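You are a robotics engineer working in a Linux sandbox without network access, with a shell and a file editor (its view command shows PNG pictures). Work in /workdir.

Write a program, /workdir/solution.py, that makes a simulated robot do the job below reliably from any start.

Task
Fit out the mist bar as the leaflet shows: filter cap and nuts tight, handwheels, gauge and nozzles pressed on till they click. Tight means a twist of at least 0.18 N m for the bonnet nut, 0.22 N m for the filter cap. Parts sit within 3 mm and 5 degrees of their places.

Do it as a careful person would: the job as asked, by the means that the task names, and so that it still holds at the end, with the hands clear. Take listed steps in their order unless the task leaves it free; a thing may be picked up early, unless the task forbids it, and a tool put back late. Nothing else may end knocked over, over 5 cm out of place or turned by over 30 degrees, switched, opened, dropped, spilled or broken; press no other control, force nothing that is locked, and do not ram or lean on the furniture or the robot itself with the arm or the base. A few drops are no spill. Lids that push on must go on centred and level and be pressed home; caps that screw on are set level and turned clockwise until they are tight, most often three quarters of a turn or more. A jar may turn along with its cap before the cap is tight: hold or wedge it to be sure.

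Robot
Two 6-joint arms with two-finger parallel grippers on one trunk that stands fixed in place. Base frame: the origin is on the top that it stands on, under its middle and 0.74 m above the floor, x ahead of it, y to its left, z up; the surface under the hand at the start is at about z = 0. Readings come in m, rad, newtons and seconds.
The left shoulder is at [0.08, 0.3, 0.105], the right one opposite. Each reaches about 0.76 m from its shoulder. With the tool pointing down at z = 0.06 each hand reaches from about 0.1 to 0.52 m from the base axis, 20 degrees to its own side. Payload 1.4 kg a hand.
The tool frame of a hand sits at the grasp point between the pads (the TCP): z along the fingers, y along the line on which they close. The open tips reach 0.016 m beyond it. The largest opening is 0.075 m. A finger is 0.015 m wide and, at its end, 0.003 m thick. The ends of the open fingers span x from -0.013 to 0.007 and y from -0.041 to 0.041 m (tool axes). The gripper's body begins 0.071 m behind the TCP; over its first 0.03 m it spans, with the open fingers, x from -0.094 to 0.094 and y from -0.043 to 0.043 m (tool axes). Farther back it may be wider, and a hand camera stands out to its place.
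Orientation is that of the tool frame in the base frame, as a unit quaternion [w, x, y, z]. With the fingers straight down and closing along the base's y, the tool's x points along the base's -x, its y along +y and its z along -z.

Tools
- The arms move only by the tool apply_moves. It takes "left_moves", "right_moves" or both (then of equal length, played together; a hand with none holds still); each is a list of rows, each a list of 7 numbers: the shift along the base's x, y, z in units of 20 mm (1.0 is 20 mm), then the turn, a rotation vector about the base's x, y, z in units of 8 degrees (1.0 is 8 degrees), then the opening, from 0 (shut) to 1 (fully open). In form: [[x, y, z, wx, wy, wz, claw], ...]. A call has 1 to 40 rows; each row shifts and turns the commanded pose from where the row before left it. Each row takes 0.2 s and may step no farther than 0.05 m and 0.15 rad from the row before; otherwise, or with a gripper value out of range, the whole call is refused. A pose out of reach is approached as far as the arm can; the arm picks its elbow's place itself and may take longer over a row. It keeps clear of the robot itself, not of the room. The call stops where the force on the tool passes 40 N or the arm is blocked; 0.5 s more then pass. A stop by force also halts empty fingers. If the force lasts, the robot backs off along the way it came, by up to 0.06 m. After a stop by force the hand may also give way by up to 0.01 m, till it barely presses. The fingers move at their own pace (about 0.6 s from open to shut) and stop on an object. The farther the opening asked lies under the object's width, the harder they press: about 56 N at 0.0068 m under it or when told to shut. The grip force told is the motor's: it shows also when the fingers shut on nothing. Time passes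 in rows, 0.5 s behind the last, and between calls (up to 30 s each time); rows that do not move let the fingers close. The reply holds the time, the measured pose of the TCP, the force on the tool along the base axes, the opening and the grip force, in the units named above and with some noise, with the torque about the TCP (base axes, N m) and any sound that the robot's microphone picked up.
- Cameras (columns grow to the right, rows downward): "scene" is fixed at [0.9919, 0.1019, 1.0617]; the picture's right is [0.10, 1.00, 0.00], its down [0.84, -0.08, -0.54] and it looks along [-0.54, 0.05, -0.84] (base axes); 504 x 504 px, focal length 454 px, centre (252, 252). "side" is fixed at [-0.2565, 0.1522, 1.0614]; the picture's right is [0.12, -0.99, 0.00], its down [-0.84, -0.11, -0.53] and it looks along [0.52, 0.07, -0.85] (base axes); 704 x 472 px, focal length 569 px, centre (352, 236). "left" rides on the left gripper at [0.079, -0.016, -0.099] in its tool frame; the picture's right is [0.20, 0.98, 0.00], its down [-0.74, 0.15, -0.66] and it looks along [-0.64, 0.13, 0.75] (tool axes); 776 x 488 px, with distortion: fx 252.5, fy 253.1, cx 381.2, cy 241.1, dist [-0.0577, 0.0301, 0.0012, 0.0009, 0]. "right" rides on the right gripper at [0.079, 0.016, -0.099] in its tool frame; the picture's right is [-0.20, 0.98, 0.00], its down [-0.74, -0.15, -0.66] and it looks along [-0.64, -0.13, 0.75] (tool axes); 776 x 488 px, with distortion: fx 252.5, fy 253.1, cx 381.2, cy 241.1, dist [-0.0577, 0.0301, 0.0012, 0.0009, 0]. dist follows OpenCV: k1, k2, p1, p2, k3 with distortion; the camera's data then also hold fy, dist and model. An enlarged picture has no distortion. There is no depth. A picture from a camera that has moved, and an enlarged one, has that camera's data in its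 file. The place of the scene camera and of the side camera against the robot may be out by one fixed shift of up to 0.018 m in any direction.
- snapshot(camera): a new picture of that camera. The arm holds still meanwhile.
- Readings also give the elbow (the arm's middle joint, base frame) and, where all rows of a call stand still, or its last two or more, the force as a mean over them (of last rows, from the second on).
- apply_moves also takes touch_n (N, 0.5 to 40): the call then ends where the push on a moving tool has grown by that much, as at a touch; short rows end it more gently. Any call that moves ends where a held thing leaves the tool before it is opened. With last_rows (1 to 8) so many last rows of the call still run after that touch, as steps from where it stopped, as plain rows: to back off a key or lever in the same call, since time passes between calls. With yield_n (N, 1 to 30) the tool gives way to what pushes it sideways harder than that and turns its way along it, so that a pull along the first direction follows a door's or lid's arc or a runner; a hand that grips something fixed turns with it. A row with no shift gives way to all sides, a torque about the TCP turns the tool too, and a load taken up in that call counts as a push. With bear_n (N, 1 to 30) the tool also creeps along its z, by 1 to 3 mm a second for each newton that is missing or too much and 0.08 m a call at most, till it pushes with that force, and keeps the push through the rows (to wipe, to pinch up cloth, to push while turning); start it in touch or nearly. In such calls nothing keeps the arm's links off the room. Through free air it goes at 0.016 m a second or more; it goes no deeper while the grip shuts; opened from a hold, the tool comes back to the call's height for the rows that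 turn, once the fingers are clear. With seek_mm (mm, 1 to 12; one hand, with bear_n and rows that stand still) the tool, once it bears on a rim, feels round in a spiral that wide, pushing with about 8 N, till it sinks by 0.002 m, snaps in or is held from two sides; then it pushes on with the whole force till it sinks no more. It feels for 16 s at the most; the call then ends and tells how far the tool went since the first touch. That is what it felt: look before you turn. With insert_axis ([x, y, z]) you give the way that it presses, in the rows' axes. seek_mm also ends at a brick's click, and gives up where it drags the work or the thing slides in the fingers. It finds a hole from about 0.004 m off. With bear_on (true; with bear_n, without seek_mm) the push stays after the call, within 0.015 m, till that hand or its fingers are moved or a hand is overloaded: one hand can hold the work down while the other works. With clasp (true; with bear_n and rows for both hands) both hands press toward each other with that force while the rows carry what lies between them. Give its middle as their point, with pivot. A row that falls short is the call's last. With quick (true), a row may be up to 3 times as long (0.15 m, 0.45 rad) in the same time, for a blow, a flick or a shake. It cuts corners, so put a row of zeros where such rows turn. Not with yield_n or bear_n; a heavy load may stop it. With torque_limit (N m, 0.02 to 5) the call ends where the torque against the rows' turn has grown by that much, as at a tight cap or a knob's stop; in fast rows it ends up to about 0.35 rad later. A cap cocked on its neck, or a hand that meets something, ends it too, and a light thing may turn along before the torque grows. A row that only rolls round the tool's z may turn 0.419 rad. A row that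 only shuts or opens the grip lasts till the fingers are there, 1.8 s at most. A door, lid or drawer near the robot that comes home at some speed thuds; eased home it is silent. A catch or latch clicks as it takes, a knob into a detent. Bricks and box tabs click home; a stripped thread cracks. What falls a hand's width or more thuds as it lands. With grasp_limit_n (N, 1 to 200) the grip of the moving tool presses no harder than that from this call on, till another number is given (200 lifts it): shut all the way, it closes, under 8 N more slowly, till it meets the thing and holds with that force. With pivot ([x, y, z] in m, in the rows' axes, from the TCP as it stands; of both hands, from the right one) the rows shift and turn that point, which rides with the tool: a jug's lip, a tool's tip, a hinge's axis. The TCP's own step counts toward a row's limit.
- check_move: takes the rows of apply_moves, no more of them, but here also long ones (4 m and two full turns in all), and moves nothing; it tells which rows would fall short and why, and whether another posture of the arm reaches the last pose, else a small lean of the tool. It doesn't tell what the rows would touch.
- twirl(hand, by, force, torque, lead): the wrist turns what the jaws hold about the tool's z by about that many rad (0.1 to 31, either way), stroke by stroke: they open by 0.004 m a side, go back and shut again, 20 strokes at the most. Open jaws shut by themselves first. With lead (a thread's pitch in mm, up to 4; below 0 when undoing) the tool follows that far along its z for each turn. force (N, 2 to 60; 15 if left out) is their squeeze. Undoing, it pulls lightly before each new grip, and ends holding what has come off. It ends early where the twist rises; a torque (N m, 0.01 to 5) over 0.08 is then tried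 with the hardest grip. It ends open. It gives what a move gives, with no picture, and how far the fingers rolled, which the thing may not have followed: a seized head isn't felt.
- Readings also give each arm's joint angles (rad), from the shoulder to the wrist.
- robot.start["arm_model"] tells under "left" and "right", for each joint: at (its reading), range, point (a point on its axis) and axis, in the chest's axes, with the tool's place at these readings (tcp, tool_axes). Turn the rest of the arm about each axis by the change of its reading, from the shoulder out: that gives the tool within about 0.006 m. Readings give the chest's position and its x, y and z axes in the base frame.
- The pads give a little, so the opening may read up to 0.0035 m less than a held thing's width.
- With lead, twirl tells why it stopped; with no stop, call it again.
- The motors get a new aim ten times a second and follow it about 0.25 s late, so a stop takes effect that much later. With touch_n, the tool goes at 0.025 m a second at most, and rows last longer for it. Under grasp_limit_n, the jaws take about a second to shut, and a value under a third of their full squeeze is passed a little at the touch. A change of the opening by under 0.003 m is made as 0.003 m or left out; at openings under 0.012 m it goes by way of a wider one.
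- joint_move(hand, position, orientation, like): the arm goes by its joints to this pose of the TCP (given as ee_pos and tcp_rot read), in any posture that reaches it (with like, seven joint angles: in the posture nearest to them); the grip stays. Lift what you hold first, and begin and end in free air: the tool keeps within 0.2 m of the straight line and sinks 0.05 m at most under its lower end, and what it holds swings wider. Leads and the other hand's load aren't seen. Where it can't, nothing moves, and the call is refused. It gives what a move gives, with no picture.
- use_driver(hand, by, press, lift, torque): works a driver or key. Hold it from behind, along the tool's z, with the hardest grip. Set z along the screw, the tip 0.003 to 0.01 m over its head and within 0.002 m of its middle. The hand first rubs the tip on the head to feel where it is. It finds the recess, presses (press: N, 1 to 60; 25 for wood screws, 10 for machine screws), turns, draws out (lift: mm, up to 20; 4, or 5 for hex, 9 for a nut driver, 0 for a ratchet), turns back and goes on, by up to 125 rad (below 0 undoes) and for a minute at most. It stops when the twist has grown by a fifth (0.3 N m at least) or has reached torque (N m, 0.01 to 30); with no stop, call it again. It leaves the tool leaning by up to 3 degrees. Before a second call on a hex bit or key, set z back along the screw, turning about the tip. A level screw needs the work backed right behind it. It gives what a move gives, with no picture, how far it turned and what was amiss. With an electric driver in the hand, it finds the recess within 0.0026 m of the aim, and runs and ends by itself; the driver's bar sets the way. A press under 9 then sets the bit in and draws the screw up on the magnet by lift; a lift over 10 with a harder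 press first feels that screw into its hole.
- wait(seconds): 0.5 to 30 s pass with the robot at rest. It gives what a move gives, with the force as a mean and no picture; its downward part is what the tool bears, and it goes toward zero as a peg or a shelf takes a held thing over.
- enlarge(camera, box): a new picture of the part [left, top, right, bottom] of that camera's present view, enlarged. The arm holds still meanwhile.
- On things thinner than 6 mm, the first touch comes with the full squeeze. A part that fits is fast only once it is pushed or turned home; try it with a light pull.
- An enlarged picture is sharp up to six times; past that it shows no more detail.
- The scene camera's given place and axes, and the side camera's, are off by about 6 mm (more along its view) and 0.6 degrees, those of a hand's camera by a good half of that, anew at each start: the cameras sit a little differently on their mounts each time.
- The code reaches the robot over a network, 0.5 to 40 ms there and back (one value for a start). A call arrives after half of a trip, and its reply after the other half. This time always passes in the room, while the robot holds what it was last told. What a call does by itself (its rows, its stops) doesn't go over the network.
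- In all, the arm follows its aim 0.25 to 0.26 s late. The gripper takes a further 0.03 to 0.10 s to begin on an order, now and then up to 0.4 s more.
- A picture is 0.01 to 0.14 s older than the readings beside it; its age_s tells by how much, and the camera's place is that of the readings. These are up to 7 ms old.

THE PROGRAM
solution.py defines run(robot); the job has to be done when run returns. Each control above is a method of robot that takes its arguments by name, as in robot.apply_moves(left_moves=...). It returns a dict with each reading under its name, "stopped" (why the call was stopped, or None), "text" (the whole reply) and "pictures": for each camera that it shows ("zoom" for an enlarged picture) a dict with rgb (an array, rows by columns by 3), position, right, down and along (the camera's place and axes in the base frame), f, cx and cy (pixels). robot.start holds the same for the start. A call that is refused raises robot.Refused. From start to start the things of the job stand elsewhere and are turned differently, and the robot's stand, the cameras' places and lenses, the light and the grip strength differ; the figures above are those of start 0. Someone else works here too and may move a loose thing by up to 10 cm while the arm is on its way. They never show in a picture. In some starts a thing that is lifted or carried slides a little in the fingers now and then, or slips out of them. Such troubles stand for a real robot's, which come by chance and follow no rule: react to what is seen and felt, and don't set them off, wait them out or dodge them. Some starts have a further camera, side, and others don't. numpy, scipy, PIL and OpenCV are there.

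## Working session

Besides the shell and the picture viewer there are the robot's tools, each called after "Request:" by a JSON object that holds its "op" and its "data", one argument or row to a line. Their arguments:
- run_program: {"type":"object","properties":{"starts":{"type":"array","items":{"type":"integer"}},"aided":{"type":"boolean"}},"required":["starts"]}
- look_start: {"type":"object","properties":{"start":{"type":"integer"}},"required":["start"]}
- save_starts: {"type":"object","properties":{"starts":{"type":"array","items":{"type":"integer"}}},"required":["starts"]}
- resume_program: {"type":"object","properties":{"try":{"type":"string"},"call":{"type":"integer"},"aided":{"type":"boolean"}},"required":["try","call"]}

Start 0 reads:
time_s: 0.0
left_ee_pos: [0.3979, 0.2946, 0.1195]
left_tcp_rot: [-0.001, -0.003, 1.0, -0.005]
left_contact_force: [0.0, -0.3, 0.1]
left_torque: [-0.04, 0.01, 0.04]
left_finger_gap: 0.075
left_grasp_force: 0.1
left_joint angles: [0.009, 0.433, 0.0, 1.319, 1.391, 1.56, 0.014]
left_elbow: [0.191, 0.2989, 0.345]
right_ee_pos: [0.3062, -0.2944, 0.1265]
right_tcp_rot: [-0.002, 0.002, 1.0, 0.006]
right_contact_force: [0.4, 0.0, -0.4]
right_torque: [0.02, -0.03, 0.0]
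right_finger_gap: 0.075
right_grasp_force: 0.1
right_joint angles: [0.012, 0.072, 0.0, 1.745, 1.328, 1.559, 0.016]
right_elbow: [0.0989, -0.3001, 0.3679]
chest position: [-0.0001, 0.0002, 0.105]
chest axes: [[1.0, 0.0, 0.0], [0.0, 1.0, 0.0], [0.0, 0.0, 1.0]]
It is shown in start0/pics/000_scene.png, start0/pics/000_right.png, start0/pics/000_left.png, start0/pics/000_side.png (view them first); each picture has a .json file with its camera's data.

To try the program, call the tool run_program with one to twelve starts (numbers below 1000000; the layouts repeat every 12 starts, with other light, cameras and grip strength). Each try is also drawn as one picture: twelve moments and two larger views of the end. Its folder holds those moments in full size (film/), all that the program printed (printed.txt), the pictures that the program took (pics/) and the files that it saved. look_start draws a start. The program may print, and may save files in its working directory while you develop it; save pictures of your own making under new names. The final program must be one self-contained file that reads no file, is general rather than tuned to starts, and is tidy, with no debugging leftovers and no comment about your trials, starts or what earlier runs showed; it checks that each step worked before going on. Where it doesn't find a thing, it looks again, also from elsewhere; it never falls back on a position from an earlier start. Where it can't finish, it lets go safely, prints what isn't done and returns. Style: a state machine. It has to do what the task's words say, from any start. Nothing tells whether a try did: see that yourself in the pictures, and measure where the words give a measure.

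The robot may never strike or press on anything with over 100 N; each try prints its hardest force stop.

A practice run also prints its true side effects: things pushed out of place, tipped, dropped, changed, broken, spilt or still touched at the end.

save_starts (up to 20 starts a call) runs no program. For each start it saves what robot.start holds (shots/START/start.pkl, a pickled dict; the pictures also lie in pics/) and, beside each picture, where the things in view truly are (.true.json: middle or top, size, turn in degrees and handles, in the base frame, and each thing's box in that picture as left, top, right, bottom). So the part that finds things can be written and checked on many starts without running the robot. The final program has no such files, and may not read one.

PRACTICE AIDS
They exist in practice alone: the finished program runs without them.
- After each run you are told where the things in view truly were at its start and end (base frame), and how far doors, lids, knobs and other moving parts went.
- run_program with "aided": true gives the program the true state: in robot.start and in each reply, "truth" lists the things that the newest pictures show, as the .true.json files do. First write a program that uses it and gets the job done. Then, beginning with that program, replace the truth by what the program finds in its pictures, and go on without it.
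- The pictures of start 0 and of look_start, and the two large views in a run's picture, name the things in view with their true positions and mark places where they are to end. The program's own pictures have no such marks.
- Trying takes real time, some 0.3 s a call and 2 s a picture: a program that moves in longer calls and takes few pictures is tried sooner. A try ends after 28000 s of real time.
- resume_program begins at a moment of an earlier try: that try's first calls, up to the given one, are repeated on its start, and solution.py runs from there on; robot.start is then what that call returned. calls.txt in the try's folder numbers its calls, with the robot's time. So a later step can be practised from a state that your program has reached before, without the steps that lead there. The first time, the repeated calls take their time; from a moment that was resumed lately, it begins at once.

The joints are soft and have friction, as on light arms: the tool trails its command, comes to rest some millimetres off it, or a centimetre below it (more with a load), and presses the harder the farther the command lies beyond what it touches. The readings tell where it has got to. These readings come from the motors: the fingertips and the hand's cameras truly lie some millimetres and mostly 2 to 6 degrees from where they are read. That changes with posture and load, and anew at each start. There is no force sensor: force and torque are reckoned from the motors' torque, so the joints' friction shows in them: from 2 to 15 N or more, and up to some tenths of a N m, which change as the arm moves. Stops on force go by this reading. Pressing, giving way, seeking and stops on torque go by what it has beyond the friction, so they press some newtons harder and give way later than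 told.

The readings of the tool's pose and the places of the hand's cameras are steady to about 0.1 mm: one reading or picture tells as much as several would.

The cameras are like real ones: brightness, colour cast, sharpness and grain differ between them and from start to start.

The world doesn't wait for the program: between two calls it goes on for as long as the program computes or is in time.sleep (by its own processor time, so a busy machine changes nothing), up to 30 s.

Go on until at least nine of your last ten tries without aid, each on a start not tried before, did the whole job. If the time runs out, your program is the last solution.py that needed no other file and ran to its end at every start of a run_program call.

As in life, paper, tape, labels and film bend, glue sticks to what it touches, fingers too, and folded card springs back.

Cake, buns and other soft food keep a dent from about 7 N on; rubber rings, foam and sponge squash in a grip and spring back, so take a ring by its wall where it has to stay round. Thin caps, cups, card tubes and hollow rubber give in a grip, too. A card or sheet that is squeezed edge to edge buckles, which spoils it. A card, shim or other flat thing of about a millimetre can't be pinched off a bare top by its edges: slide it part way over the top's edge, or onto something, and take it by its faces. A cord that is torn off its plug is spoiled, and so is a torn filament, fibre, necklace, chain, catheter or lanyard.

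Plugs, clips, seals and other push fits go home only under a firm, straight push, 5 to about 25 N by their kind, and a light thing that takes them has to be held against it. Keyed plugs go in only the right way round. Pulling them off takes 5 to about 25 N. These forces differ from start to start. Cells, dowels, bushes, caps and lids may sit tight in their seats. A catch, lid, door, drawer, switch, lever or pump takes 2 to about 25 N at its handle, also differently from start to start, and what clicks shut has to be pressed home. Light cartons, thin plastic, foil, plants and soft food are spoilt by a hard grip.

```bash
cd /workdir; ls -laR . | head -60; nproc; free -g; python3 -c "import cv2, scipy, numpy; print(cv2.__version__, scipy.__version__, numpy.__version__)"
```

```text
.:
total 16
drwxr-xr-x  4 agent agent 4096 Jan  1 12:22 .
drwxr-xr-x 22 root  root  4096 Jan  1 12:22 ..
drwxr-xr-x  2 agent agent 4096 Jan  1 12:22 pics
drwxr-xr-x  3 agent agent 4096 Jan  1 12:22 start0

./pics:
total 8
drwxr-xr-x 2 agent agent 4096 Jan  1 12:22 .
drwxr-xr-x 4 agent agent 4096 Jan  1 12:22 ..

./start0:
total 12
drwxr-xr-x 3 agent agent 4096 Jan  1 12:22 .
drwxr-xr-x 4 agent agent 4096 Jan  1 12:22 ..
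drwxr-xr-x 2 agent agent 4096 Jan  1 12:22 pics

./start0/pics:
total 2100
drwxr-xr-x 2 agent agent   4096 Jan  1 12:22 .
drwxr-xr-x 3 agent agent   4096 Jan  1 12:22 ..
-rw-r--r-- 1 agent agent    277 Jan  1  1970 000_left.json
-rw-r--r-- 1 agent agent 572072 Jan  1  1970 000_left.png
-rw-r--r-- 1 agent agent    277 Jan  1  1970 000_right.json
-rw-r--r-- 1 agent agent 527224 Jan  1  1970 000_right.png
-rw-r--r-- 1 agent agent    195 Jan  1  1970 000_scene.json
-rw-r--r-- 1 agent agent 439266 Jan  1  1970 000_scene.png
-rw-r--r-- 1 agent agent    199 Jan  1  1970 000_side.json
-rw-r--r-- 1 agent agent 580789 Jan  1  1970 000_side.png
2
               total        used        free      shared  buff/cache   available
Mem:               3           0           3           0           0           3
Swap:              0           0           0
4.12.0 1.16.1 2.3.5
```

View /workdir/start0/pics/000_scene.png

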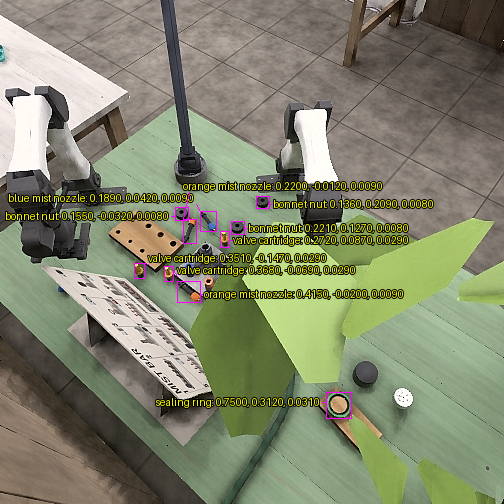

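View /workdir/start0/pics/000_side.png

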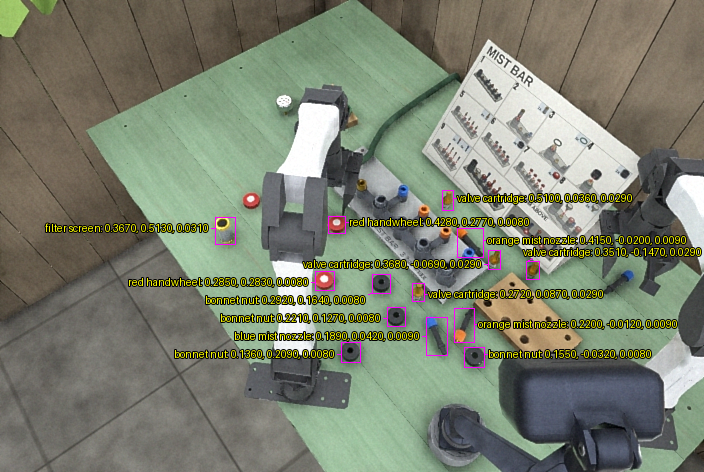

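View /workdir/start0/pics/000_left.png

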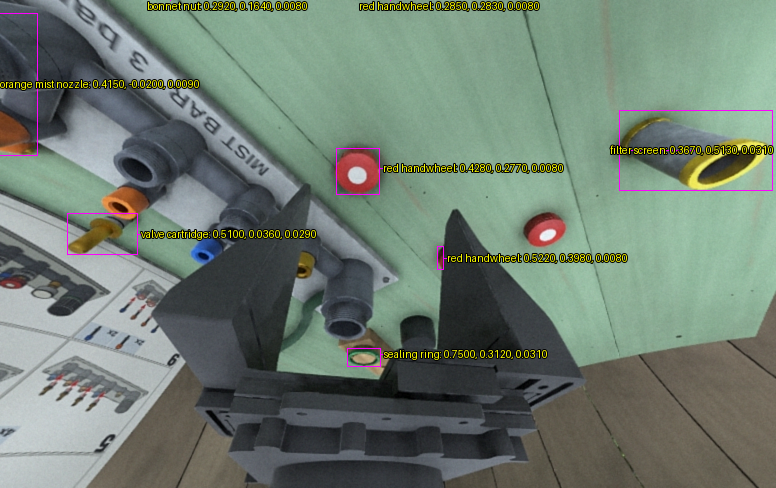

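View /workdir/start0/pics/000_right.png

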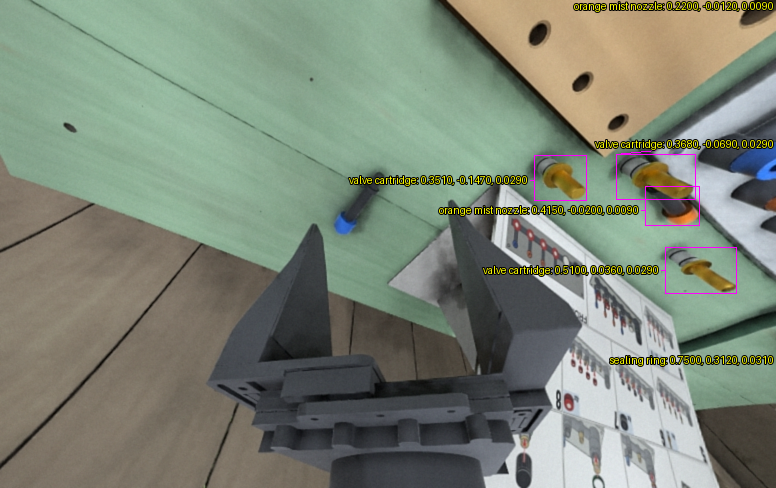

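Request:
{"op": "save_starts", "data": {
  "starts": [0,1,2,3,4,5,6,7,8,9,10,11]
}}

```text
shots/0: start.pkl, pics/000_scene.true.json, pics/000_right.true.json, pics/000_left.true.json, pics/000_side.true.json
shots/1: start.pkl, pics/000_scene.true.json, pics/000_right.true.json, pics/000_left.true.json, pics/000_side.true.json
shots/2: start.pkl, pics/000_scene.true.json, pics/000_right.true.json, pics/000_left.true.json, pics/000_side.true.json
shots/3: start.pkl, pics/000_scene.true.json, pics/000_right.true.json, pics/000_left.true.json, pics/000_side.true.json
shots/4: start.pkl, pics/000_scene.true.json, pics/000_right.true.json, pics/000_left.true.json, pics/000_side.true.json
shots/5: start.pkl, pics/000_scene.true.json, pics/000_right.true.json, pics/000_left.true.json, pics/000_side.true.json
shots/6: start.pkl, pics/000_scene.true.json, pics/000_right.true.json, pics/000_left.true.json, pics/000_side.true.json
shots/7: start.pkl, pics/000_scene.true.json, pics/000_right.true.json, pics/000_left.true.json, pics/000_side.true.json
shots/8: start.pkl, pics/000_scene.true.json, pics/000_right.true.json, pics/000_left.true.json, pics/000_side.true.json
shots/9: start.pkl, pics/000_scene.true.json, pics/000_right.true.json, pics/000_left.true.json, pics/000_side.true.json
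shots/10: start.pkl, pics/000_scene.true.json, pics/000_right.true.json, pics/000_left.true.json, pics/000_side.true.json
shots/11: start.pkl, pics/000_scene.true.json, pics/000_right.true.json, pics/000_left.true.json, pics/000_side.true.json
```

```bash
cd /workdir; cat start0/pics/*.json; ls -R shots | head -40; pip list 2>/dev/null; which gcc g++ cc clang
```

```text
{"position": [0.3181, 0.2791, 0.2189], "right": [-0.2091, 0.9778, -0.0102], "down": [0.7406, 0.1652, 0.6513], "along": [0.6386, 0.1287, -0.7588], "f": 252.5, "cx": 381.2, "cy": 241.1, "fy": 253.1, "dist": [-0.0577, 0.0301, 0.0012, 0.0009, 0], "model": "radial", "age_s": 0.044}{"position": [0.2281, -0.279, 0.2265], "right": [0.2054, 0.9787, 0.0097], "down": [0.7423, -0.1623, 0.6501], "along": [0.6378, -0.1263, -0.7598], "f": 252.5, "cx": 381.2, "cy": 241.1, "fy": 253.1, "dist": [-0.0577, 0.0301, 0.0012, 0.0009, 0], "model": "radial", "age_s": 0.017}{"position": [0.9919, 0.1019, 1.0617], "right": [0.0968, 0.9953, 0.0], "down": [0.8354, -0.0812, -0.5436], "along": [-0.541, 0.0526, -0.8394], "f": 454.0, "cx": 252.0, "cy": 252.0, "age_s": 0.02}{"position": [-0.2565, 0.1522, 1.0614], "right": [0.1245, -0.9922, 0.0], "down": [-0.8442, -0.1059, -0.5255], "along": [0.5214, 0.0654, -0.8508], "f": 568.7, "cx": 352.0, "cy": 236.0, "age_s": 0.034}shots:
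0
1
10
11
2
3
4
5
6
7
8
9

shots/0:
pics
start.pkl

shots/0/pics:
000_left.json
000_left.png
000_left.true.json
000_right.json
000_right.png
000_right.true.json
000_scene.json
000_scene.png
000_scene.true.json
000_side.json
000_side.png
000_side.true.json

shots/1:
pics
start.pkl

shots/1/pics:
000_left.json
000_left.png
000_left.true.jsonwhich: no gcc in (/usr/local/sbin:/usr/local/bin:/usr/sbin:/usr/bin:/sbin:/bin)
which: no g++ in (/usr/local/sbin:/usr/local/bin:/usr/sbin:/usr/bin:/sbin:/bin)
which: no cc in (/usr/local/sbin:/usr/local/bin:/usr/sbin:/usr/bin:/sbin:/bin)
which: no clang in (/usr/local/sbin:/usr/local/bin:/usr/sbin:/usr/bin:/sbin:/bin)
```

```bash
cd /workdir; python3 -c "
import pickle,json
d=pickle.load(open('shots/0/start.pkl','rb'))
for k,v in d.items():
    if k!='pictures': print(k,v)
print({k:{a:b for a,b in v.items() if a!='rgb'} for k,v in d['pictures'].items()})
"; cat shots/0/pics/000_side.true.json; python3 -m pip list 2>/dev/null; python3 -V; python3 -c "help('modules')" 2>/dev/null | tr '\n' ' ' | tr -s ' ' | cut -c1-4000
```

```text
stopped None
text time_s: 0.0
left_ee_pos: [0.3979, 0.2946, 0.1195]
left_tcp_rot: [-0.001, -0.003, 1.0, -0.005]
left_contact_force: [0.0, -0.3, 0.1]
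left_torque: [-0.04, 0.01, 0.04]
left_finger_gap: 0.075
left_grasp_force: 0.1
left_joint angles: [0.009, 0.433, 0.0, 1.319, 1.391, 1.56, 0.014]
left_elbow: [0.191, 0.2989, 0.345]
right_ee_pos: [0.3062, -0.2944, 0.1265]
right_tcp_rot: [-0.002, 0.002, 1.0, 0.006]
right_contact_force: [0.4, 0.0, -0.4]
right_torque: [0.02, -0.03, 0.0]
right_finger_gap: 0.075
right_grasp_force: 0.1
right_joint angles: [0.012, 0.072, 0.0, 1.745, 1.328, 1.559, 0.016]
right_elbow: [0.0989, -0.3001, 0.3679]
chest position: [-0.0001, 0.0002, 0.105]
chest axes: [[1.0, 0.0, 0.0], [0.0, 1.0, 0.0], [0.0, 0.0, 1.0]]
time_s 0.0
left_ee_pos [0.3979, 0.2946, 0.1195]
left_tcp_rot [-0.001, -0.003, 1.0, -0.005]
left_contact_force [0.0, -0.3, 0.1]
left_torque [-0.04, 0.01, 0.04]
left_finger_gap 0.075
left_grasp_force 0.1
left_joint angles [0.009, 0.433, 0.0, 1.319, 1.391, 1.56, 0.014]
left_elbow [0.191, 0.2989, 0.345]
right_ee_pos [0.3062, -0.2944, 0.1265]
right_tcp_rot [-0.002, 0.002, 1.0, 0.006]
right_contact_force [0.4, 0.0, -0.4]
right_torque [0.02, -0.03, 0.0]
right_finger_gap 0.075
right_grasp_force 0.1
right_joint angles [0.012, 0.072, 0.0, 1.745, 1.328, 1.559, 0.016]
right_elbow [0.0989, -0.3001, 0.3679]
chest position [-0.0001, 0.0002, 0.105]
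chest axes [[1.0, 0.0, 0.0], [0.0, 1.0, 0.0], [0.0, 0.0, 1.0]]
arm_model {'left': {'at': [0.00873, 0.43214, 0.0, 1.31982, 1.39173, 1.56015, 0.01431], 'range': [[-2.58309, 3.01942], [-1.53589, 2.05949], [0.0, 0.0], [0.03491, 3.05433], [-1.53589, 1.53589], [0.03491, 3.10669], [-2.05949, 2.05949]], 'point': [[0.06, 0.3, -0.0409], [0.08, 0.2998, 0.0], [0.08, 0.2998, 0.0], [0.1905, 0.2988, 0.2398], [0.4423, 0.2966, 0.2547], [0.4817, 0.2963, 0.1806], [0.4421, 0.2963, 0.1454]], 'axis': [[0.0, 0.0, -1.0], [0.0088, 1.0, 0.0], [0.0, 0.0, 0.0], [0.0088, 1.0, 0.0], [0.0088, 1.0, 0.0], [1.0, -0.0088, -0.002], [0.0021, 0.0106, 0.9999]], 'slides': [False, False, False, False, False, False, False], 'tcp': [0.3978, 0.2946, 0.0145], 'tool_axes': [[-1.0, -0.0055, 0.0021], [-0.0055, 0.9999, -0.0105], [-0.0021, -0.0106, -0.9999]]}, 'right': {'at': [0.01169, 0.07208, 0.0, 1.7455, 1.32732, 1.5591, 0.01536], 'range': [[-2.58309, 3.01942], [-1.53589, 2.05949], [0.0, 0.0], [0.03491, 3.05433], [-1.53589, 1.53589], [0.03491, 3.10669], [-2.05949, 2.05949]], 'point': [[0.06, -0.3, -0.0409], [0.08, -0.2997, 0.0], [0.08, -0.2997, 0.0], [0.099, -0.2995, 0.2633], [0.3512, -0.2966, 0.2617], [0.3905, -0.2961, 0.1875], [0.3509, -0.2962, 0.1524]], 'axis': [[0.0, 0.0, 1.0], [-0.0117, 0.9999, 0.0], [0.0, 0.0, 0.0], [-0.0117, 0.9999, 0.0], [-0.0117, 0.9999, 0.0], [-0.9999, -0.0117, 0.0034], [-0.0036, 0.0117, -0.9999]], 'slides': [False, False, False, False, False, False, False], 'tcp': [0.3064, -0.2945, 0.0215], 'tool_axes': [[-1.0, 0.0037, 0.0036], [0.0038, 0.9999, 0.0117], [-0.0036, 0.0117, -0.9999]]}}
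{'scene': {'position': array([0.9919, 0.1019, 1.0617]), 'right': array([0.0968, 0.9953, 0.    ]), 'down': array([ 0.8354, -0.0812, -0.5436]), 'along': array([-0.541 ,  0.0526, -0.8394]), 'f': 454.0, 'cx': 252.0, 'cy': 252.0, 'age_s': 0.02}, 'right': {'position': array([ 0.2281, -0.279 ,  0.2265]), 'right': array([0.2054, 0.9787, 0.0097]), 'down': array([ 0.7423, -0.1623,  0.6501]), 'along': array([ 0.6378, -0.1263, -0.7598]), 'f': 252.5, 'cx': 381.2, 'cy': 241.1, 'fy': 253.1, 'dist': array([-0.0577,  0.0301,  0.0012,  0.0009,  0.    ]), 'model': 'radial', 'age_s': 0.017}, 'left': {'position': array([0.3181, 0.2791, 0.2189]), 'right': array([-0.2091,  0.9778, -0.0102]), 'down': array([0.7406, 0.1652, 0.6513]), 'along': array([ 0.6386,  0.1287, -0.7588]), 'f': 252.5, 'cx': 381.2, 'cy': 241.1, 'fy': 253.1, 'dist': array([-0.0577,  0.0301,  0.0012,  0.0009,  0.    ]), 'model': 'radial', 'age_s': 0.044}, 'side': {'position': array([-0.2565,  0.1522,  1.0614]), 'right': array([ 0.1245, -0.9922,  0.    ]), 'down': array([-0.8442, -0.1059, -0.5255]), 'along': array([ 0.5214,  0.0654, -0.8508]), 'f': 568.7, 'cx': 352.0, 'cy': 236.0, 'age_s': 0.034}}
{"time_s": 0.0, "things": [{"name": "valve cartridge", "centre": [0.51, 0.036, 0.029], "size": [0.023, 0.023, 0.058], "yaw": -9.0, "tilt": 0, "foot_top_z": [0.0, 0.058], "box": [442, 190, 453, 210]}, {"name": "valve cartridge", "centre": [0.272, 0.087, 0.029], "size": [0.023, 0.023, 0.058], "yaw": 44.0, "tilt": 0, "foot_top_z": [0.0, 0.058], "box": [412, 283, 424, 301]}, {"name": "valve cartridge", "centre": [0.351, -0.147, 0.029], "size": [0.023, 0.023, 0.058], "yaw": -65.0, "tilt": 0, "foot_top_z": [0.0, 0.058], "box": [526, 261, 539, 279]}, {"name": "valve cartridge", "centre": [0.368, -0.069, 0.029], "size": [0.023, 0.023, 0.058],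 "yaw": 32.0, "tilt": 0, "foot_top_z": [0.0, 0.058], "box": [488, 250, 500, 269]}, {"name": "filter screen", "centre": [0.367, 0.513, 0.031], "size": [0.031, 0.031, 0.062], "yaw": -134.0, "tilt": 0, "foot_top_z": [0.0, 0.062], "box": [215, 217, 235, 244]}, {"name": "sealing ring", "centre": [0.75, 0.312, 0.031], "size": [0.055, 0.055, 0.006], "yaw": -146.0, "tilt": 0, "foot_top_z": [0.028, 0.034]}, {"name": "bonnet nut", "centre": [0.292, 0.164, 0.008], "size": [0.036, 0.036, 0.016], "yaw": -31.0, "tilt": 0, "foot_top_z": [0.0, 0.016], "box": [372, 274, 390, 293]}, {"name": "red handwheel", "centre": [0.285, 0.283, 0.008], "size": [0.038, 0.038, 0.015], "yaw": 165.0, "tilt": 0, "foot_top_z": [0.0, 0.015], "box": [315, 271, 334, 290]}, {"name": "blue mist nozzle", "centre": [0.189, 0.042, 0.009], "size": [0.02, 0.02, 0.08], "yaw": 128.0, "tilt": 88, "foot_top_z": [-0.005, 0.022], "box": [426, 317, 447, 355]}, {"name": "bonnet nut", "centre": [0.221, 0.127, 0.008], "size": [0.036, 0.036, 0.016], "yaw": 142.0, "tilt": 0, "foot_top_z": [0.0, 0.016], "box": [387, 307, 405, 326]}, {"name": "red handwheel", "centre": [0.522, 0.398, 0.008], "size": [0.038, 0.038, 0.015], "yaw": 20.0, "tilt": 0, "foot_top_z": [0.0, 0.015]}, {"name": "orange mist nozzle", "centre": [0.415, -0.02, 0.009], "size": [0.02, 0.02, 0.08], "yaw": -139.0, "tilt": 87, "foot_top_z": [-0.003, 0.021], "box": [457, 228, 483, 257]}, {"name": "bonnet nut", "centre": [0.155, -0.032, 0.008], "size": [0.036, 0.036, 0.016], "yaw": -79.0, "tilt": 0, "foot_top_z": [0.0, 0.016], "box": [464, 347, 484, 367]}, {"name": "red handwheel", "centre": [0.428, 0.277, 0.008], "size": [0.038, 0.038, 0.015], "yaw": 141.0, "tilt": 0, "foot_top_z": [0.0, 0.015], "box": [328, 216, 345, 233]}, {"name": "orange mist nozzle", "centre": [0.22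, -0.012, 0.009], "size": [0.02, 0.02, 0.08], "yaw": -20.0, "tilt": 87, "foot_top_z": [-0.003, 0.021], "box": [454, 308, 474, 342]}, {"name": "bonnet nut", "centre": [0.136, 0.209, 0.008], "size": [0.036, 0.036, 0.016], "yaw": 161.0, "tilt": 0, "foot_top_z": [0.0, 0.016], "box": [341, 342, 360, 362]}]}Python 3.13.15
 Please wait a moment while I gather a list of all available modules... OpenGL _stat fcntl readline PIL _statistics filecmp reprlib __future__ _string fileinput resource __hello__ _strptime fnmatch rlcompleter __phello__ _struct fractions robot_link _abc _suggestions fsspec runpy _aix_support _symtable ftplib sched _android_support _sysconfig functools scipy _apple_support _sysconfigdata__linux_x86_64-linux-gnu gc secrets _ast _testbuffer genericpath select _asyncio _testcapi getopt selectors _bisect _testclinic getpass shelve _blake2 _testclinic_limited gettext shlex _bz2 _testexternalinspection glfw shutil _codecs _testimportmultiple glob signal _codecs_cn _testinternalcapi graphlib site _codecs_hk _testlimitedcapi grp smtplib _codecs_iso2022 _testmultiphase gzip socket _codecs_jp _testsinglephase hashlib socketserver _codecs_kr _thread heapq sqlite3 _codecs_tw _threading_local hmac sre_compile _collections _tokenize html sre_constants _collections_abc _tracemalloc http sre_parse _colorize _typing idlelib ssl _compat_pickle _uuid imaplib stat _compression _warnings importlib statistics _contextvars _weakref importlib_resources string _csv _weakrefset inspect stringprep _ctypes _xxtestfuzz io struct _ctypes_test _zoneinfo ipaddress subprocess _curses abc itertools symtable _curses_panel absl json sys _datetime antigravity keyword sysconfig _dbm argparse linecache syslog _decimal array locale tabnanny _elementtree ast logging tarfile _functools asyncio lzma tempfile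 _gdbm atexit mailbox termios _hashlib base64 marshal test _heapq bdb math textwrap _imp binascii mimetypes this _interpchannels bisect mmap threading _interpqueues builtins modulefinder time _interpreters bz2 mujoco timeit _io cProfile multiprocessing tkinter _ios_support calendar netrc token _json cmath ntpath tokenize _locale cmd nturl2path tomllib _lsprof code numbers trace _lzma codecs numpy traceback _markupbase codeop opcode tracemalloc _md5 collections operator tty _multibytecodec colorsys optparse turtle _multiprocessing compileall os turtledemo _opcode concurrent pathlib types _opcode_metadata configparser pdb typing _operator contextlib pickle typing_extensions _osx_support contextvars pickletools unicodedata _pickle copy pkgutil unittest _posixshmem copyreg platform urllib _posixsubprocess csv plistlib uuid _py_abc ctypes poplib venv _pydatetime curses posix warnings _pydecimal cv2 posixpath wave _pyio dataclasses pprint weakref _pylong datetime profile webbrowser _pyrepl dbm pstats wsgiref _queue decimal pty xml _random difflib pwd xmlrpc _sha1 dis py_compile xxlimited _sha2 doctest pyclbr xxlimited_35 _sha3 email pydoc xxsubtype _signal encodings pydoc_data zipapp _sitebuiltins ensurepip pyexpat zipfile _socket enum queue zipimport _sqlite3 errno quopri zipp _sre etils random zlib _ssl faulthandler re zoneinfo Enter any module name to get more help. Or, type "modules spam" to search for modules whose name or summary contain the string "spam". 
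```

```bash
cd /workdir; mkdir -p v; cat > mont.py <<'E'
import sys, cv2, numpy as np
def mont(files, cols, out, w=None, scale=1):
    ims=[cv2.imread(f) if isinstance(f,str) else f for f in files]
    ims=[cv2.resize(i,None,fx=scale,fy=scale,interpolation=cv2.INTER_AREA if scale<1 else cv2.INTER_CUBIC) for i in ims]
    H=max(i.shape[0] for i in ims); W=max(i.shape[1] for i in ims)
    rows=(len(ims)+cols-1)//cols
    M=np.zeros((rows*H,cols*W,3),np.uint8)
    for k,i in enumerate(ims):
        r,c=divmod(k,cols); M[r*H:r*H+i.shape[0],c*W:c*W+i.shape[1]]=i
    cv2.imwrite(out,M)
if __name__=='__main__':
    mont(sys.argv[4:],int(sys.argv[2]),sys.argv[1],scale=float(sys.argv[3]))
E
python3 mont.py v/m.png 3 1 shots/{0,1,2,3,4,5}/pics/000_scene.png;python3 mont.py v/m2.png 3 1 shots/{6,7,8,9,10,11}/pics/000_scene.png
python3 - <<'E'
import json,pickle
for s in range(12):
    d=pickle.load(open(f'/workdir/shots/{s}/start.pkl','rb'))
    print(s, d['left_ee_pos'],d['right_ee_pos'], d['arm_model']['left']['point'][0], d['chest position'])
    for k,p in d['pictures'].items(): print('   ',k,p['rgb'].shape,p['f'],p['position'],p['along'], p.get('dist'))
E
```

```text
0 [0.3979, 0.2946, 0.1195] [0.3062, -0.2944, 0.1265] [0.06, 0.3, -0.0409] [-0.0001, 0.0002, 0.105]
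    scene (504, 504, 3) 454.0 [0.9919 0.1019 1.0617] [-0.541   0.0526 -0.8394] None
    right (488, 776, 3) 252.5 [ 0.2281 -0.279   0.2265] [ 0.6378 -0.1263 -0.7598] [-0.0577  0.0301  0.0012  0.0009  0.    ]
    left (488, 776, 3) 252.5 [0.3181 0.2791 0.2189] [ 0.6386  0.1287 -0.7588] [-0.0577  0.0301  0.0012  0.0009  0.    ]
    side (472, 704, 3) 568.7 [-0.2565  0.1522  1.0614] [ 0.5214  0.0654 -0.8508] None
1 [0.3969, 0.2939, 0.1217] [0.398, -0.2945, 0.127] [0.06, 0.3, -0.0409] [0.0001, 0.0, 0.105]
    scene (504, 504, 3) 620.3 [-0.1681  1.0192  1.2682] [ 0.242  -0.49   -0.8374] None
    right (488, 776, 3) 252.5 [ 0.3193 -0.279   0.2271] [ 0.6407 -0.1247 -0.7576] [-0.0577  0.0301  0.0012  0.0009  0.    ]
    left (488, 776, 3) 252.5 [0.3184 0.277  0.2211] [ 0.6373  0.1263 -0.7602] [-0.0577  0.0301  0.0012  0.0009  0.    ]
    side (472, 704, 3) 648.4 [-0.8978 -1.2212  1.4545] [ 0.5284  0.617  -0.5832] None
2 [0.3978, 0.2941, 0.1183] [0.3981, -0.294, 0.1253] [0.06, 0.3, -0.0409] [-0.0, 0.0, 0.1051]
    scene (504, 504, 3) 448.7 [0.5457 1.0331 0.7458] [-0.1953 -0.7365 -0.6477] None
    right (488, 776, 3) 252.5 [ 0.3199 -0.2789  0.2257] [ 0.6368 -0.1288 -0.7603] [-0.0577  0.0301  0.0012  0.0009  0.    ]
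    left (488, 776, 3) 252.5 [0.3194 0.2793 0.2177] [ 0.6399  0.1261 -0.7581] [-0.0577  0.0301  0.0012  0.0009  0.    ]
    side (472, 704, 3) 596.1 [-0.3231 -0.187   0.7462] [ 0.6571  0.408  -0.6339] None
3 [0.3975, 0.294, 0.1174] [0.3984, -0.2939, 0.1249] [0.06, 0.3, -0.0409] [0.0, 0.0, 0.1051]
    scene (504, 504, 3) 672.2 [-0.3619 -1.1713  1.0402] [ 0.54    0.5377 -0.6476] None
    right (488, 776, 3) 252.5 [ 0.3201 -0.2783  0.2252] [ 0.6357 -0.1264 -0.7615] [-0.0577  0.0301  0.0012  0.0009  0.    ]
    left (488, 776, 3) 252.5 [0.3199 0.2776 0.2166] [ 0.6411  0.1266 -0.757 ] [-0.0577  0.0301  0.0012  0.0009  0.    ]
    side (472, 704, 3) 648.4 [-0.6117 -1.2824  0.4902] [ 0.7317  0.6305 -0.2588] None
4 [0.397, 0.2944, 0.118] [0.158, -0.538, 0.1247] [0.06, 0.3, -0.0409] [-0.0001, -0.0001, 0.105]
    scene (504, 504, 3) 460.1 [ 0.7246 -0.674   1.0304] [-0.3367  0.3263 -0.8833] None
    right (488, 776, 3) 252.5 [ 0.0813 -0.5221  0.2257] [ 0.6293 -0.1328 -0.7658] [-0.0577  0.0301  0.0012  0.0009  0.    ]
    left (488, 776, 3) 252.5 [0.3175 0.2791 0.2172] [ 0.639   0.1261 -0.7588] [-0.0577  0.0301  0.0012  0.0009  0.    ]
    side (472, 704, 3) 598.1 [-0.0431  0.4032  1.0327] [ 0.2933 -0.543  -0.7868] None
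5 [0.3974, 0.2934, 0.1169] [0.3981, -0.2944, 0.1248] [0.06, 0.3, -0.0409] [0.0002, 0.0, 0.105]
    scene (504, 504, 3) 492.5 [ 0.5149 -0.9494  0.9357] [-0.0643  0.6519 -0.7556] None
    right (488, 776, 3) 252.5 [ 0.3204 -0.2789  0.2255] [ 0.635  -0.1296 -0.7616] [-0.0577  0.0301  0.0012  0.0009  0.    ]
    left (488, 776, 3) 252.5 [0.3189 0.2792 0.2162] [ 0.6402  0.1251 -0.758 ] [-0.0577  0.0301  0.0012  0.0009  0.    ]
    side (472, 704, 3) 648.4 [-0.8265 -0.0854  1.4845] [ 0.6698 -0.0931 -0.7367] None
6 [0.3972, 0.2947, 0.1172] [0.3978, -0.2947, 0.125] [0.06, 0.3, -0.0409] [-0.0001, 0.0001, 0.1051]
    scene (504, 504, 3) 692.4 [-0.5356 -1.2353  1.3894] [ 0.501   0.5013 -0.7055] None
    right (488, 776, 3) 252.5 [ 0.3195 -0.2808  0.226 ] [ 0.6357 -0.1165 -0.7631] [-0.0577  0.0301  0.0012  0.0009  0.    ]
    left (488, 776, 3) 252.5 [0.3195 0.2795 0.2168] [ 0.6389  0.1284 -0.7585] [-0.0577  0.0301  0.0012  0.0009  0.    ]
    side (472, 704, 3) 648.4 [ 0.4704 -1.7022  1.0928] [-0.1294  0.8042 -0.5801] None
7 [0.3971, 0.2944, 0.1174] [0.3978, -0.2942, 0.1252] [0.06, 0.3, -0.0409] [0.0002, -0.0002, 0.105]
    scene (504, 504, 3) 486.3 [-0.0357 -0.3874  0.7887] [ 0.2942  0.605  -0.7399] None
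    right (488, 776, 3) 252.5 [ 0.3202 -0.2782  0.2258] [ 0.6351 -0.1284 -0.7617] [-0.0577  0.0301  0.0012  0.0009  0.    ]
    left (488, 776, 3) 252.5 [0.3176 0.2783 0.2171] [ 0.6385  0.1294 -0.7586] [-0.0577  0.0301  0.0012  0.0009  0.    ]
    side (472, 704, 3) 648.4 [-0.6122  0.0435  1.0076] [ 0.7365  0.0791 -0.6718] None
8 [0.3977, 0.2946, 0.1168] [0.3984, -0.2954, 0.1243] [0.06, 0.3, -0.0409] [0.0, -0.0001, 0.1051]
    scene (504, 504, 3) 542.1 [0.6384 0.3211 0.97  ] [-0.2319 -0.5011 -0.8338] None
    right (488, 776, 3) 252.5 [ 0.3203 -0.2815  0.225 ] [ 0.6379 -0.1137 -0.7616] [-0.0577  0.0301  0.0012  0.0009  0.    ]
    left (488, 776, 3) 252.5 [0.3181 0.2795 0.2162] [ 0.6405  0.1281 -0.7572] [-0.0577  0.0301  0.0012  0.0009  0.    ]
    side (472, 704, 3) 648.4 [-0.114 -0.616  1.454] [ 0.3151  0.1894 -0.93  ] None
9 [0.3975, 0.2933, 0.1171] [0.3979, -0.2939, 0.1245] [0.06, 0.3, -0.0409] [-0.0002, -0.0002, 0.1051]
    scene (504, 504, 3) 692.4 [0.6399 0.9035 1.2604] [-0.1806 -0.5144 -0.8383] None
    right (488, 776, 3) 252.5 [ 0.3201 -0.2784  0.2252] [ 0.6354 -0.1279 -0.7616] [-0.0577  0.0301  0.0012  0.0009  0.    ]
    left (488, 776, 3) 252.5 [0.3174 0.2775 0.216 ] [ 0.6395  0.1236 -0.7588] [-0.0577  0.0301  0.0012  0.0009  0.    ]
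    side (472, 704, 3) 648.4 [-0.6087  0.1011  1.5627] [ 0.5591 -0.0018 -0.8291] None
10 [0.3977, 0.294, 0.1178] [0.3974, -0.2937, 0.1253] [0.06, 0.3, -0.0409] [-0.0002, -0.0001, 0.1051]
    scene (504, 504, 3) 692.4 [ 1.1827 -0.2081  1.1712] [-0.5581 -0.0289 -0.8293] None
    right (488, 776, 3) 252.5 [ 0.3196 -0.2778  0.2262] [ 0.6341 -0.1274 -0.7628] [-0.0577  0.0301  0.0012  0.0009  0.    ]
    left (488, 776, 3) 252.5 [0.3185 0.278  0.2172] [ 0.6417  0.1245 -0.7568] [-0.0577  0.0301  0.0012  0.0009  0.    ]
    side (472, 704, 3) 648.4 [ 0.586  -0.9159  1.171 ] [-0.1435  0.526  -0.8383] None
11 [0.3971, 0.2939, 0.1175] [0.1833, -0.5284, 0.1249] [0.06, 0.3, -0.0409] [0.0, 0.0, 0.105]
    scene (504, 504, 3) 480.5 [ 0.606  -0.8535  0.8728] [-0.2411  0.6156 -0.7503] None
    right (488, 776, 3) 252.5 [ 0.1063 -0.5126  0.2261] [ 0.6293 -0.134  -0.7655] [-0.0577  0.0301  0.0012  0.0009  0.    ]
    left (488, 776, 3) 252.5 [0.3182 0.2793 0.2174] [ 0.6388  0.1271 -0.7589] [-0.0577  0.0301  0.0012  0.0009  0.    ]
    side (472, 704, 3) 612.3 [ 1.2094 -0.5955  1.1189] [-0.5796  0.2454 -0.7771] None
```

View /workdir/v/m.png

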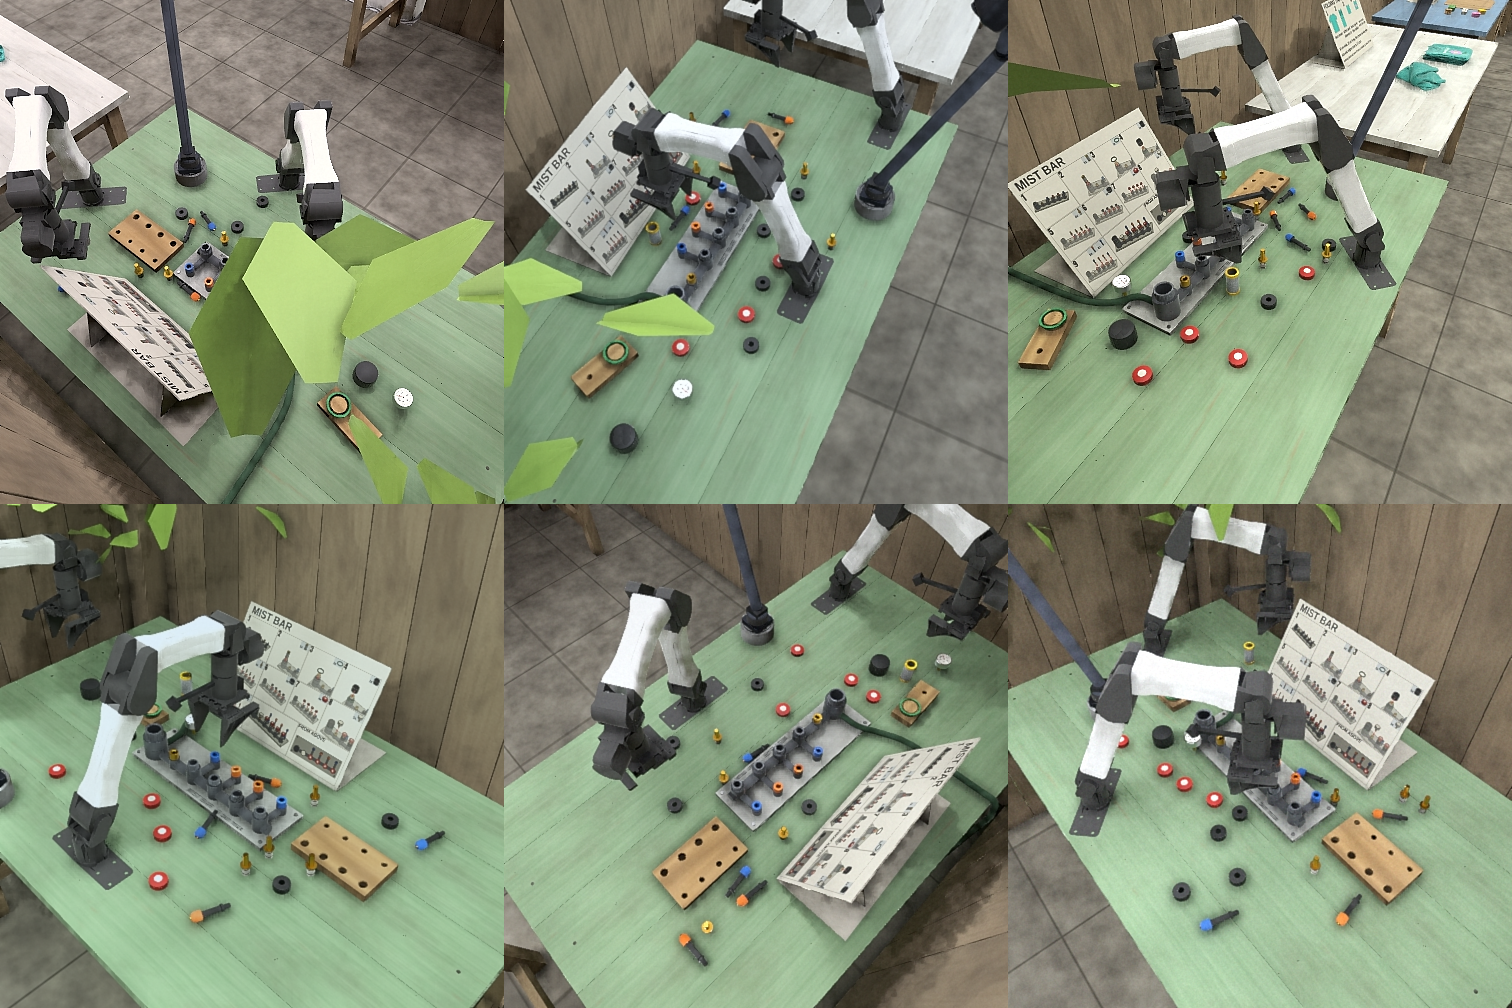

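View /workdir/v/m2.png

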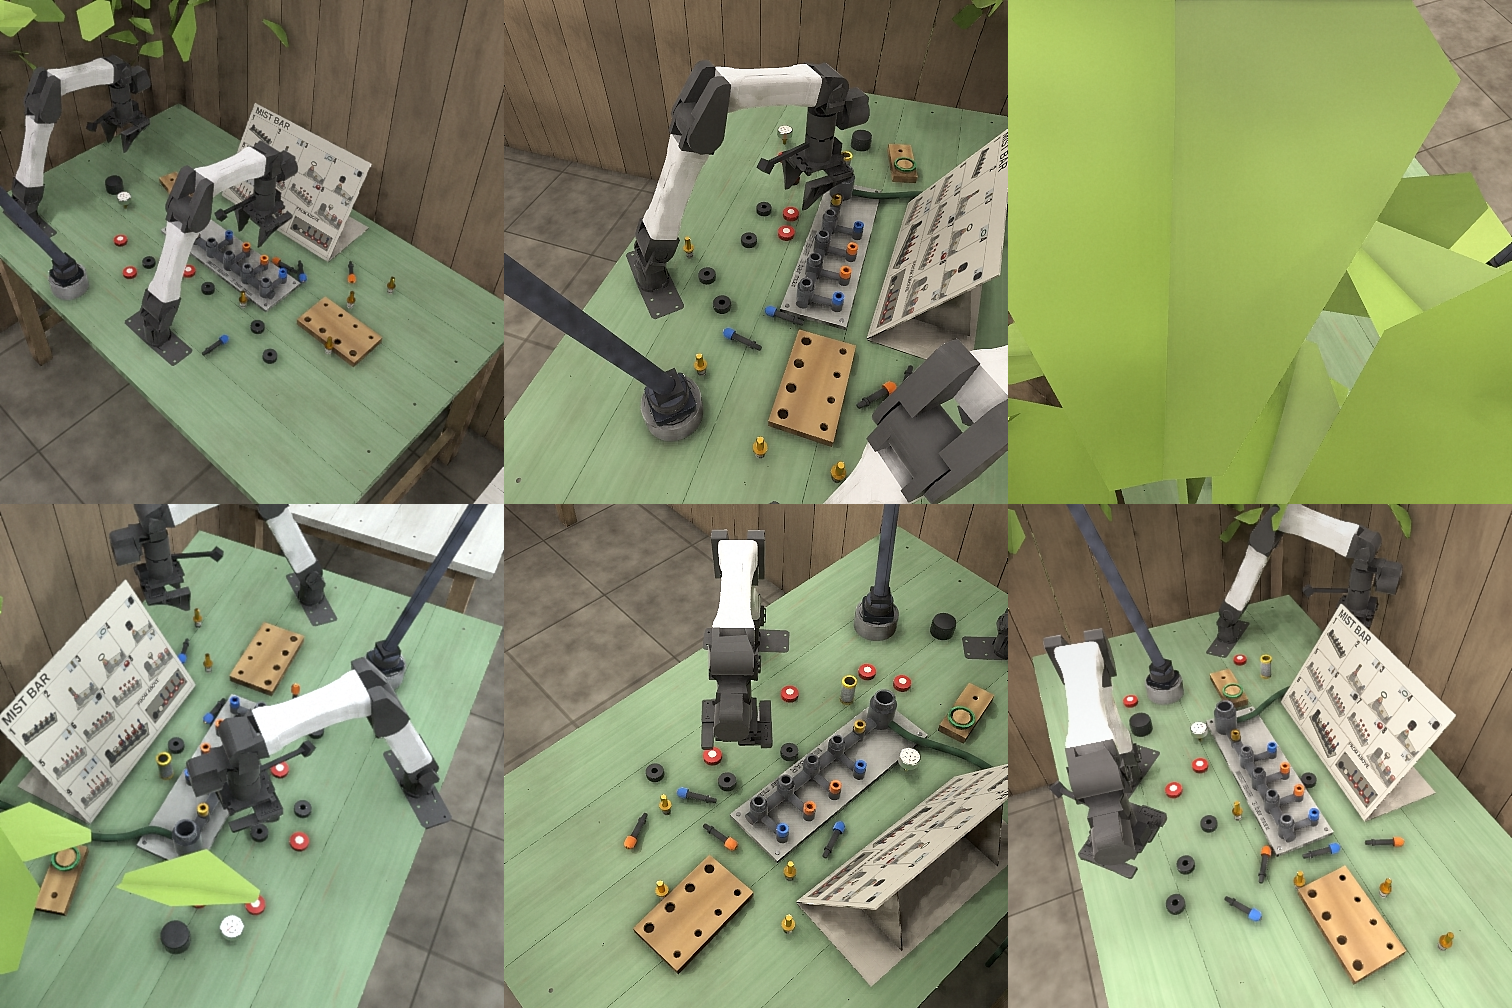

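```bash
cd /workdir; cat > solution.py <<'E'
import numpy as np
def run(robot):
    r=robot.enlarge(camera='side', box=[415,30,665,280])
    print(r['text']); print({k:{a:b for a,b in v.items() if a!='rgb'} for k,v in r['pictures'].items()}, r['pictures']['zoom']['rgb'].shape)
    for box in ([450,35,570,135],[520,80,640,180],[420,95,540,195],[490,140,610,240],[520,170,640,275],[335,145,455,255],[400,200,520,310]):
        r=robot.enlarge(camera='side', box=box)
        print({k:{a:b for a,b in v.items() if a!='rgb'} for k,v in r['pictures'].items()}, r['pictures']['zoom']['rgb'].shape, r['time_s'])
    r=robot.snapshot(camera='left'); print(r['text'], r['pictures'].keys())
    r=robot.enlarge(camera='left', box=[200,100,500,400])
    print({k:{a:b for a,b in v.items() if a!='rgb'} for k,v in r['pictures'].items()}, r['pictures']['zoom']['rgb'].shape, r['time_s'])
    r=robot.apply_moves(left_moves=[[0,0,1,0,0,0,1]]*3)
    print(r['text'], r['pictures'].keys())
E
python3 - <<'E'
import json,glob
for s in range(12):
    seen={}
    for f in glob.glob(f'/workdir/shots/{s}/pics/*.true.json'):
        d=json.load(open(f))
        for t in d['things']:
            seen[(t['name'],tuple(t['centre']))]=t
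    print(s,len(seen), sorted(set(k[0] for k in seen)))
E
```

```text
0 16 ['blue mist nozzle', 'bonnet nut', 'filter screen', 'orange mist nozzle', 'red handwheel', 'sealing ring', 'valve cartridge']
1 16 ['blue mist nozzle', 'bonnet nut', 'filter screen', 'orange mist nozzle', 'red handwheel', 'sealing ring', 'valve cartridge']
2 16 ['blue mist nozzle', 'bonnet nut', 'filter screen', 'orange mist nozzle', 'red handwheel', 'sealing ring', 'valve cartridge']
3 16 ['blue mist nozzle', 'bonnet nut', 'filter screen', 'orange mist nozzle', 'red handwheel', 'sealing ring', 'valve cartridge']
4 16 ['blue mist nozzle', 'bonnet nut', 'filter screen', 'orange mist nozzle', 'red handwheel', 'sealing ring', 'valve cartridge']
5 16 ['blue mist nozzle', 'bonnet nut', 'filter screen', 'orange mist nozzle', 'red handwheel', 'sealing ring', 'valve cartridge']
6 16 ['blue mist nozzle', 'bonnet nut', 'filter screen', 'orange mist nozzle', 'red handwheel', 'sealing ring', 'valve cartridge']
7 16 ['blue mist nozzle', 'bonnet nut', 'filter screen', 'orange mist nozzle', 'red handwheel', 'sealing ring', 'valve cartridge']
8 16 ['blue mist nozzle', 'bonnet nut', 'filter screen', 'orange mist nozzle', 'red handwheel', 'sealing ring', 'valve cartridge']
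9 16 ['blue mist nozzle', 'bonnet nut', 'filter screen', 'orange mist nozzle', 'red handwheel', 'sealing ring', 'valve cartridge']
10 16 ['blue mist nozzle', 'bonnet nut', 'filter screen', 'orange mist nozzle', 'red handwheel', 'sealing ring', 'valve cartridge']
11 16 ['blue mist nozzle', 'bonnet nut', 'filter screen', 'orange mist nozzle', 'red handwheel', 'sealing ring', 'valve cartridge']
```

Request:
{"op": "run_program", "data": {
  "starts": [0],
  "aided": true
}}

```text
start 0: the program crashed; ended at 0 s after 2 calls; force stops 0; side effects: none; picture: runs/002_start0/film.png
truly, at the start (base frame, m): valve cartridge middle [0.51, 0.036, 0.029], turned -9.0 degrees; valve cartridge middle [0.272, 0.087, 0.029], turned 44.0 degrees; valve cartridge middle [0.351, -0.147, 0.029], turned -65.0 degrees; valve cartridge middle [0.368, -0.069, 0.029], turned 32.0 degrees; filter screen middle [0.367, 0.513, 0.031], turned -134.0 degrees; sealing ring middle [0.75, 0.312, 0.031], turned -146.0 degrees; bonnet nut middle [0.292, 0.164, 0.008], turned -31.0 degrees; red handwheel middle [0.285, 0.283, 0.008], turned 165.0 degrees; blue mist nozzle middle [0.189, 0.042, 0.009], turned 128.0 degrees; bonnet nut middle [0.221, 0.127, 0.008], turned 142.0 degrees; red handwheel middle [0.522, 0.398, 0.008], turned 20.0 degrees; orange mist nozzle middle [0.415, -0.02, 0.009], turned -139.0 degrees; bonnet nut middle [0.155, -0.032, 0.008], turned -79.0 degrees; red handwheel middle [0.428, 0.277, 0.008], turned 141.0 degrees; orange mist nozzle middle [0.22, -0.012, 0.009], turned -20.0 degrees; bonnet nut middle [0.136, 0.209, 0.008], turned 161.0 degrees
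truly, at the end (base frame, m): valve cartridge middle [0.51, 0.036, 0.029], turned -9.0 degrees; valve cartridge middle [0.272, 0.087, 0.029], turned 44.0 degrees; valve cartridge middle [0.351, -0.147, 0.029], turned -65.0 degrees; valve cartridge middle [0.368, -0.069, 0.029], turned 32.0 degrees; filter screen middle [0.367, 0.513, 0.031], turned -134.0 degrees; sealing ring middle [0.75, 0.312, 0.031], turned -146.0 degrees; bonnet nut middle [0.292, 0.164, 0.008], turned -31.0 degrees; red handwheel middle [0.285, 0.283, 0.008], turned 165.0 degrees; blue mist nozzle middle [0.189, 0.042, 0.009], turned 128.0 degrees; bonnet nut middle [0.221, 0.127, 0.008], turned 142.0 degrees; red handwheel middle [0.522, 0.398, 0.008], turned 20.0 degrees; orange mist nozzle middle [0.415, -0.02, 0.009], turned -139.0 degrees; bonnet nut middle [0.155, -0.032, 0.008], turned -79.0 degrees; red handwheel middle [0.428, 0.277, 0.008], turned 141.0 degrees; orange mist nozzle middle [0.22, -0.012, 0.009], turned -20.0 degrees; bonnet nut middle [0.136, 0.209, 0.008], turned 161.0 degrees
1.89 times; it has an f, cx and cy of its own
{'zoom': {'position': array([-0.2565,  0.1522,  1.0614]), 'right': array([ 0.1245, -0.9922,  0.    ]), 'down': array([-0.8442, -0.1059, -0.5255]), 'along': array([ 0.5214,  0.0654, -0.8508]), 'f': 1073.7, 'cx': 39.4, 'cy': 388.9, 'age_s': 0.041}} (472, 704, 3)
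Traceback (most recent call last):
  File "solution.py", line 7, in run
    print({k:{a:b for a,b in v.items() if a!='rgb'} for k,v in r['pictures'].items()}, r['pictures']['zoom']['rgb'].shape, r['time_s'])
                                                                                                                           ~^^^^^^^^^^
KeyError: 'time_s'
```

```bash
cd /workdir; cat > solution.py <<'E'
import numpy as np
def run(robot):
    r=robot.enlarge(camera='side', box=[415,30,665,280])
    print(r['text'], r.keys())
    for box in ([450,35,570,115],[500,70,620,150],[540,110,660,190],[425,90,545,170],[480,130,600,210],[520,170,640,250],[420,130,540,210],[470,190,590,270],[335,145,455,225],[400,220,520,300]):
        r=robot.enlarge(camera='side', box=box)
    r=robot.snapshot(camera='left'); print(r['text'], r.keys(), r['pictures'].keys())
    r=robot.enlarge(camera='left', box=[200,100,500,400])
    print({k:{a:b for a,b in v.items() if a!='rgb'} for k,v in r['pictures'].items()}, r['pictures']['zoom']['rgb'].shape)
    r=robot.apply_moves(left_moves=[[0,0,1,0,0,0,1]]*3)
    print(r['text'], r['pictures'].keys(), r.keys())
    print(r.get('truth'))
E
```

```text
(no output)
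```

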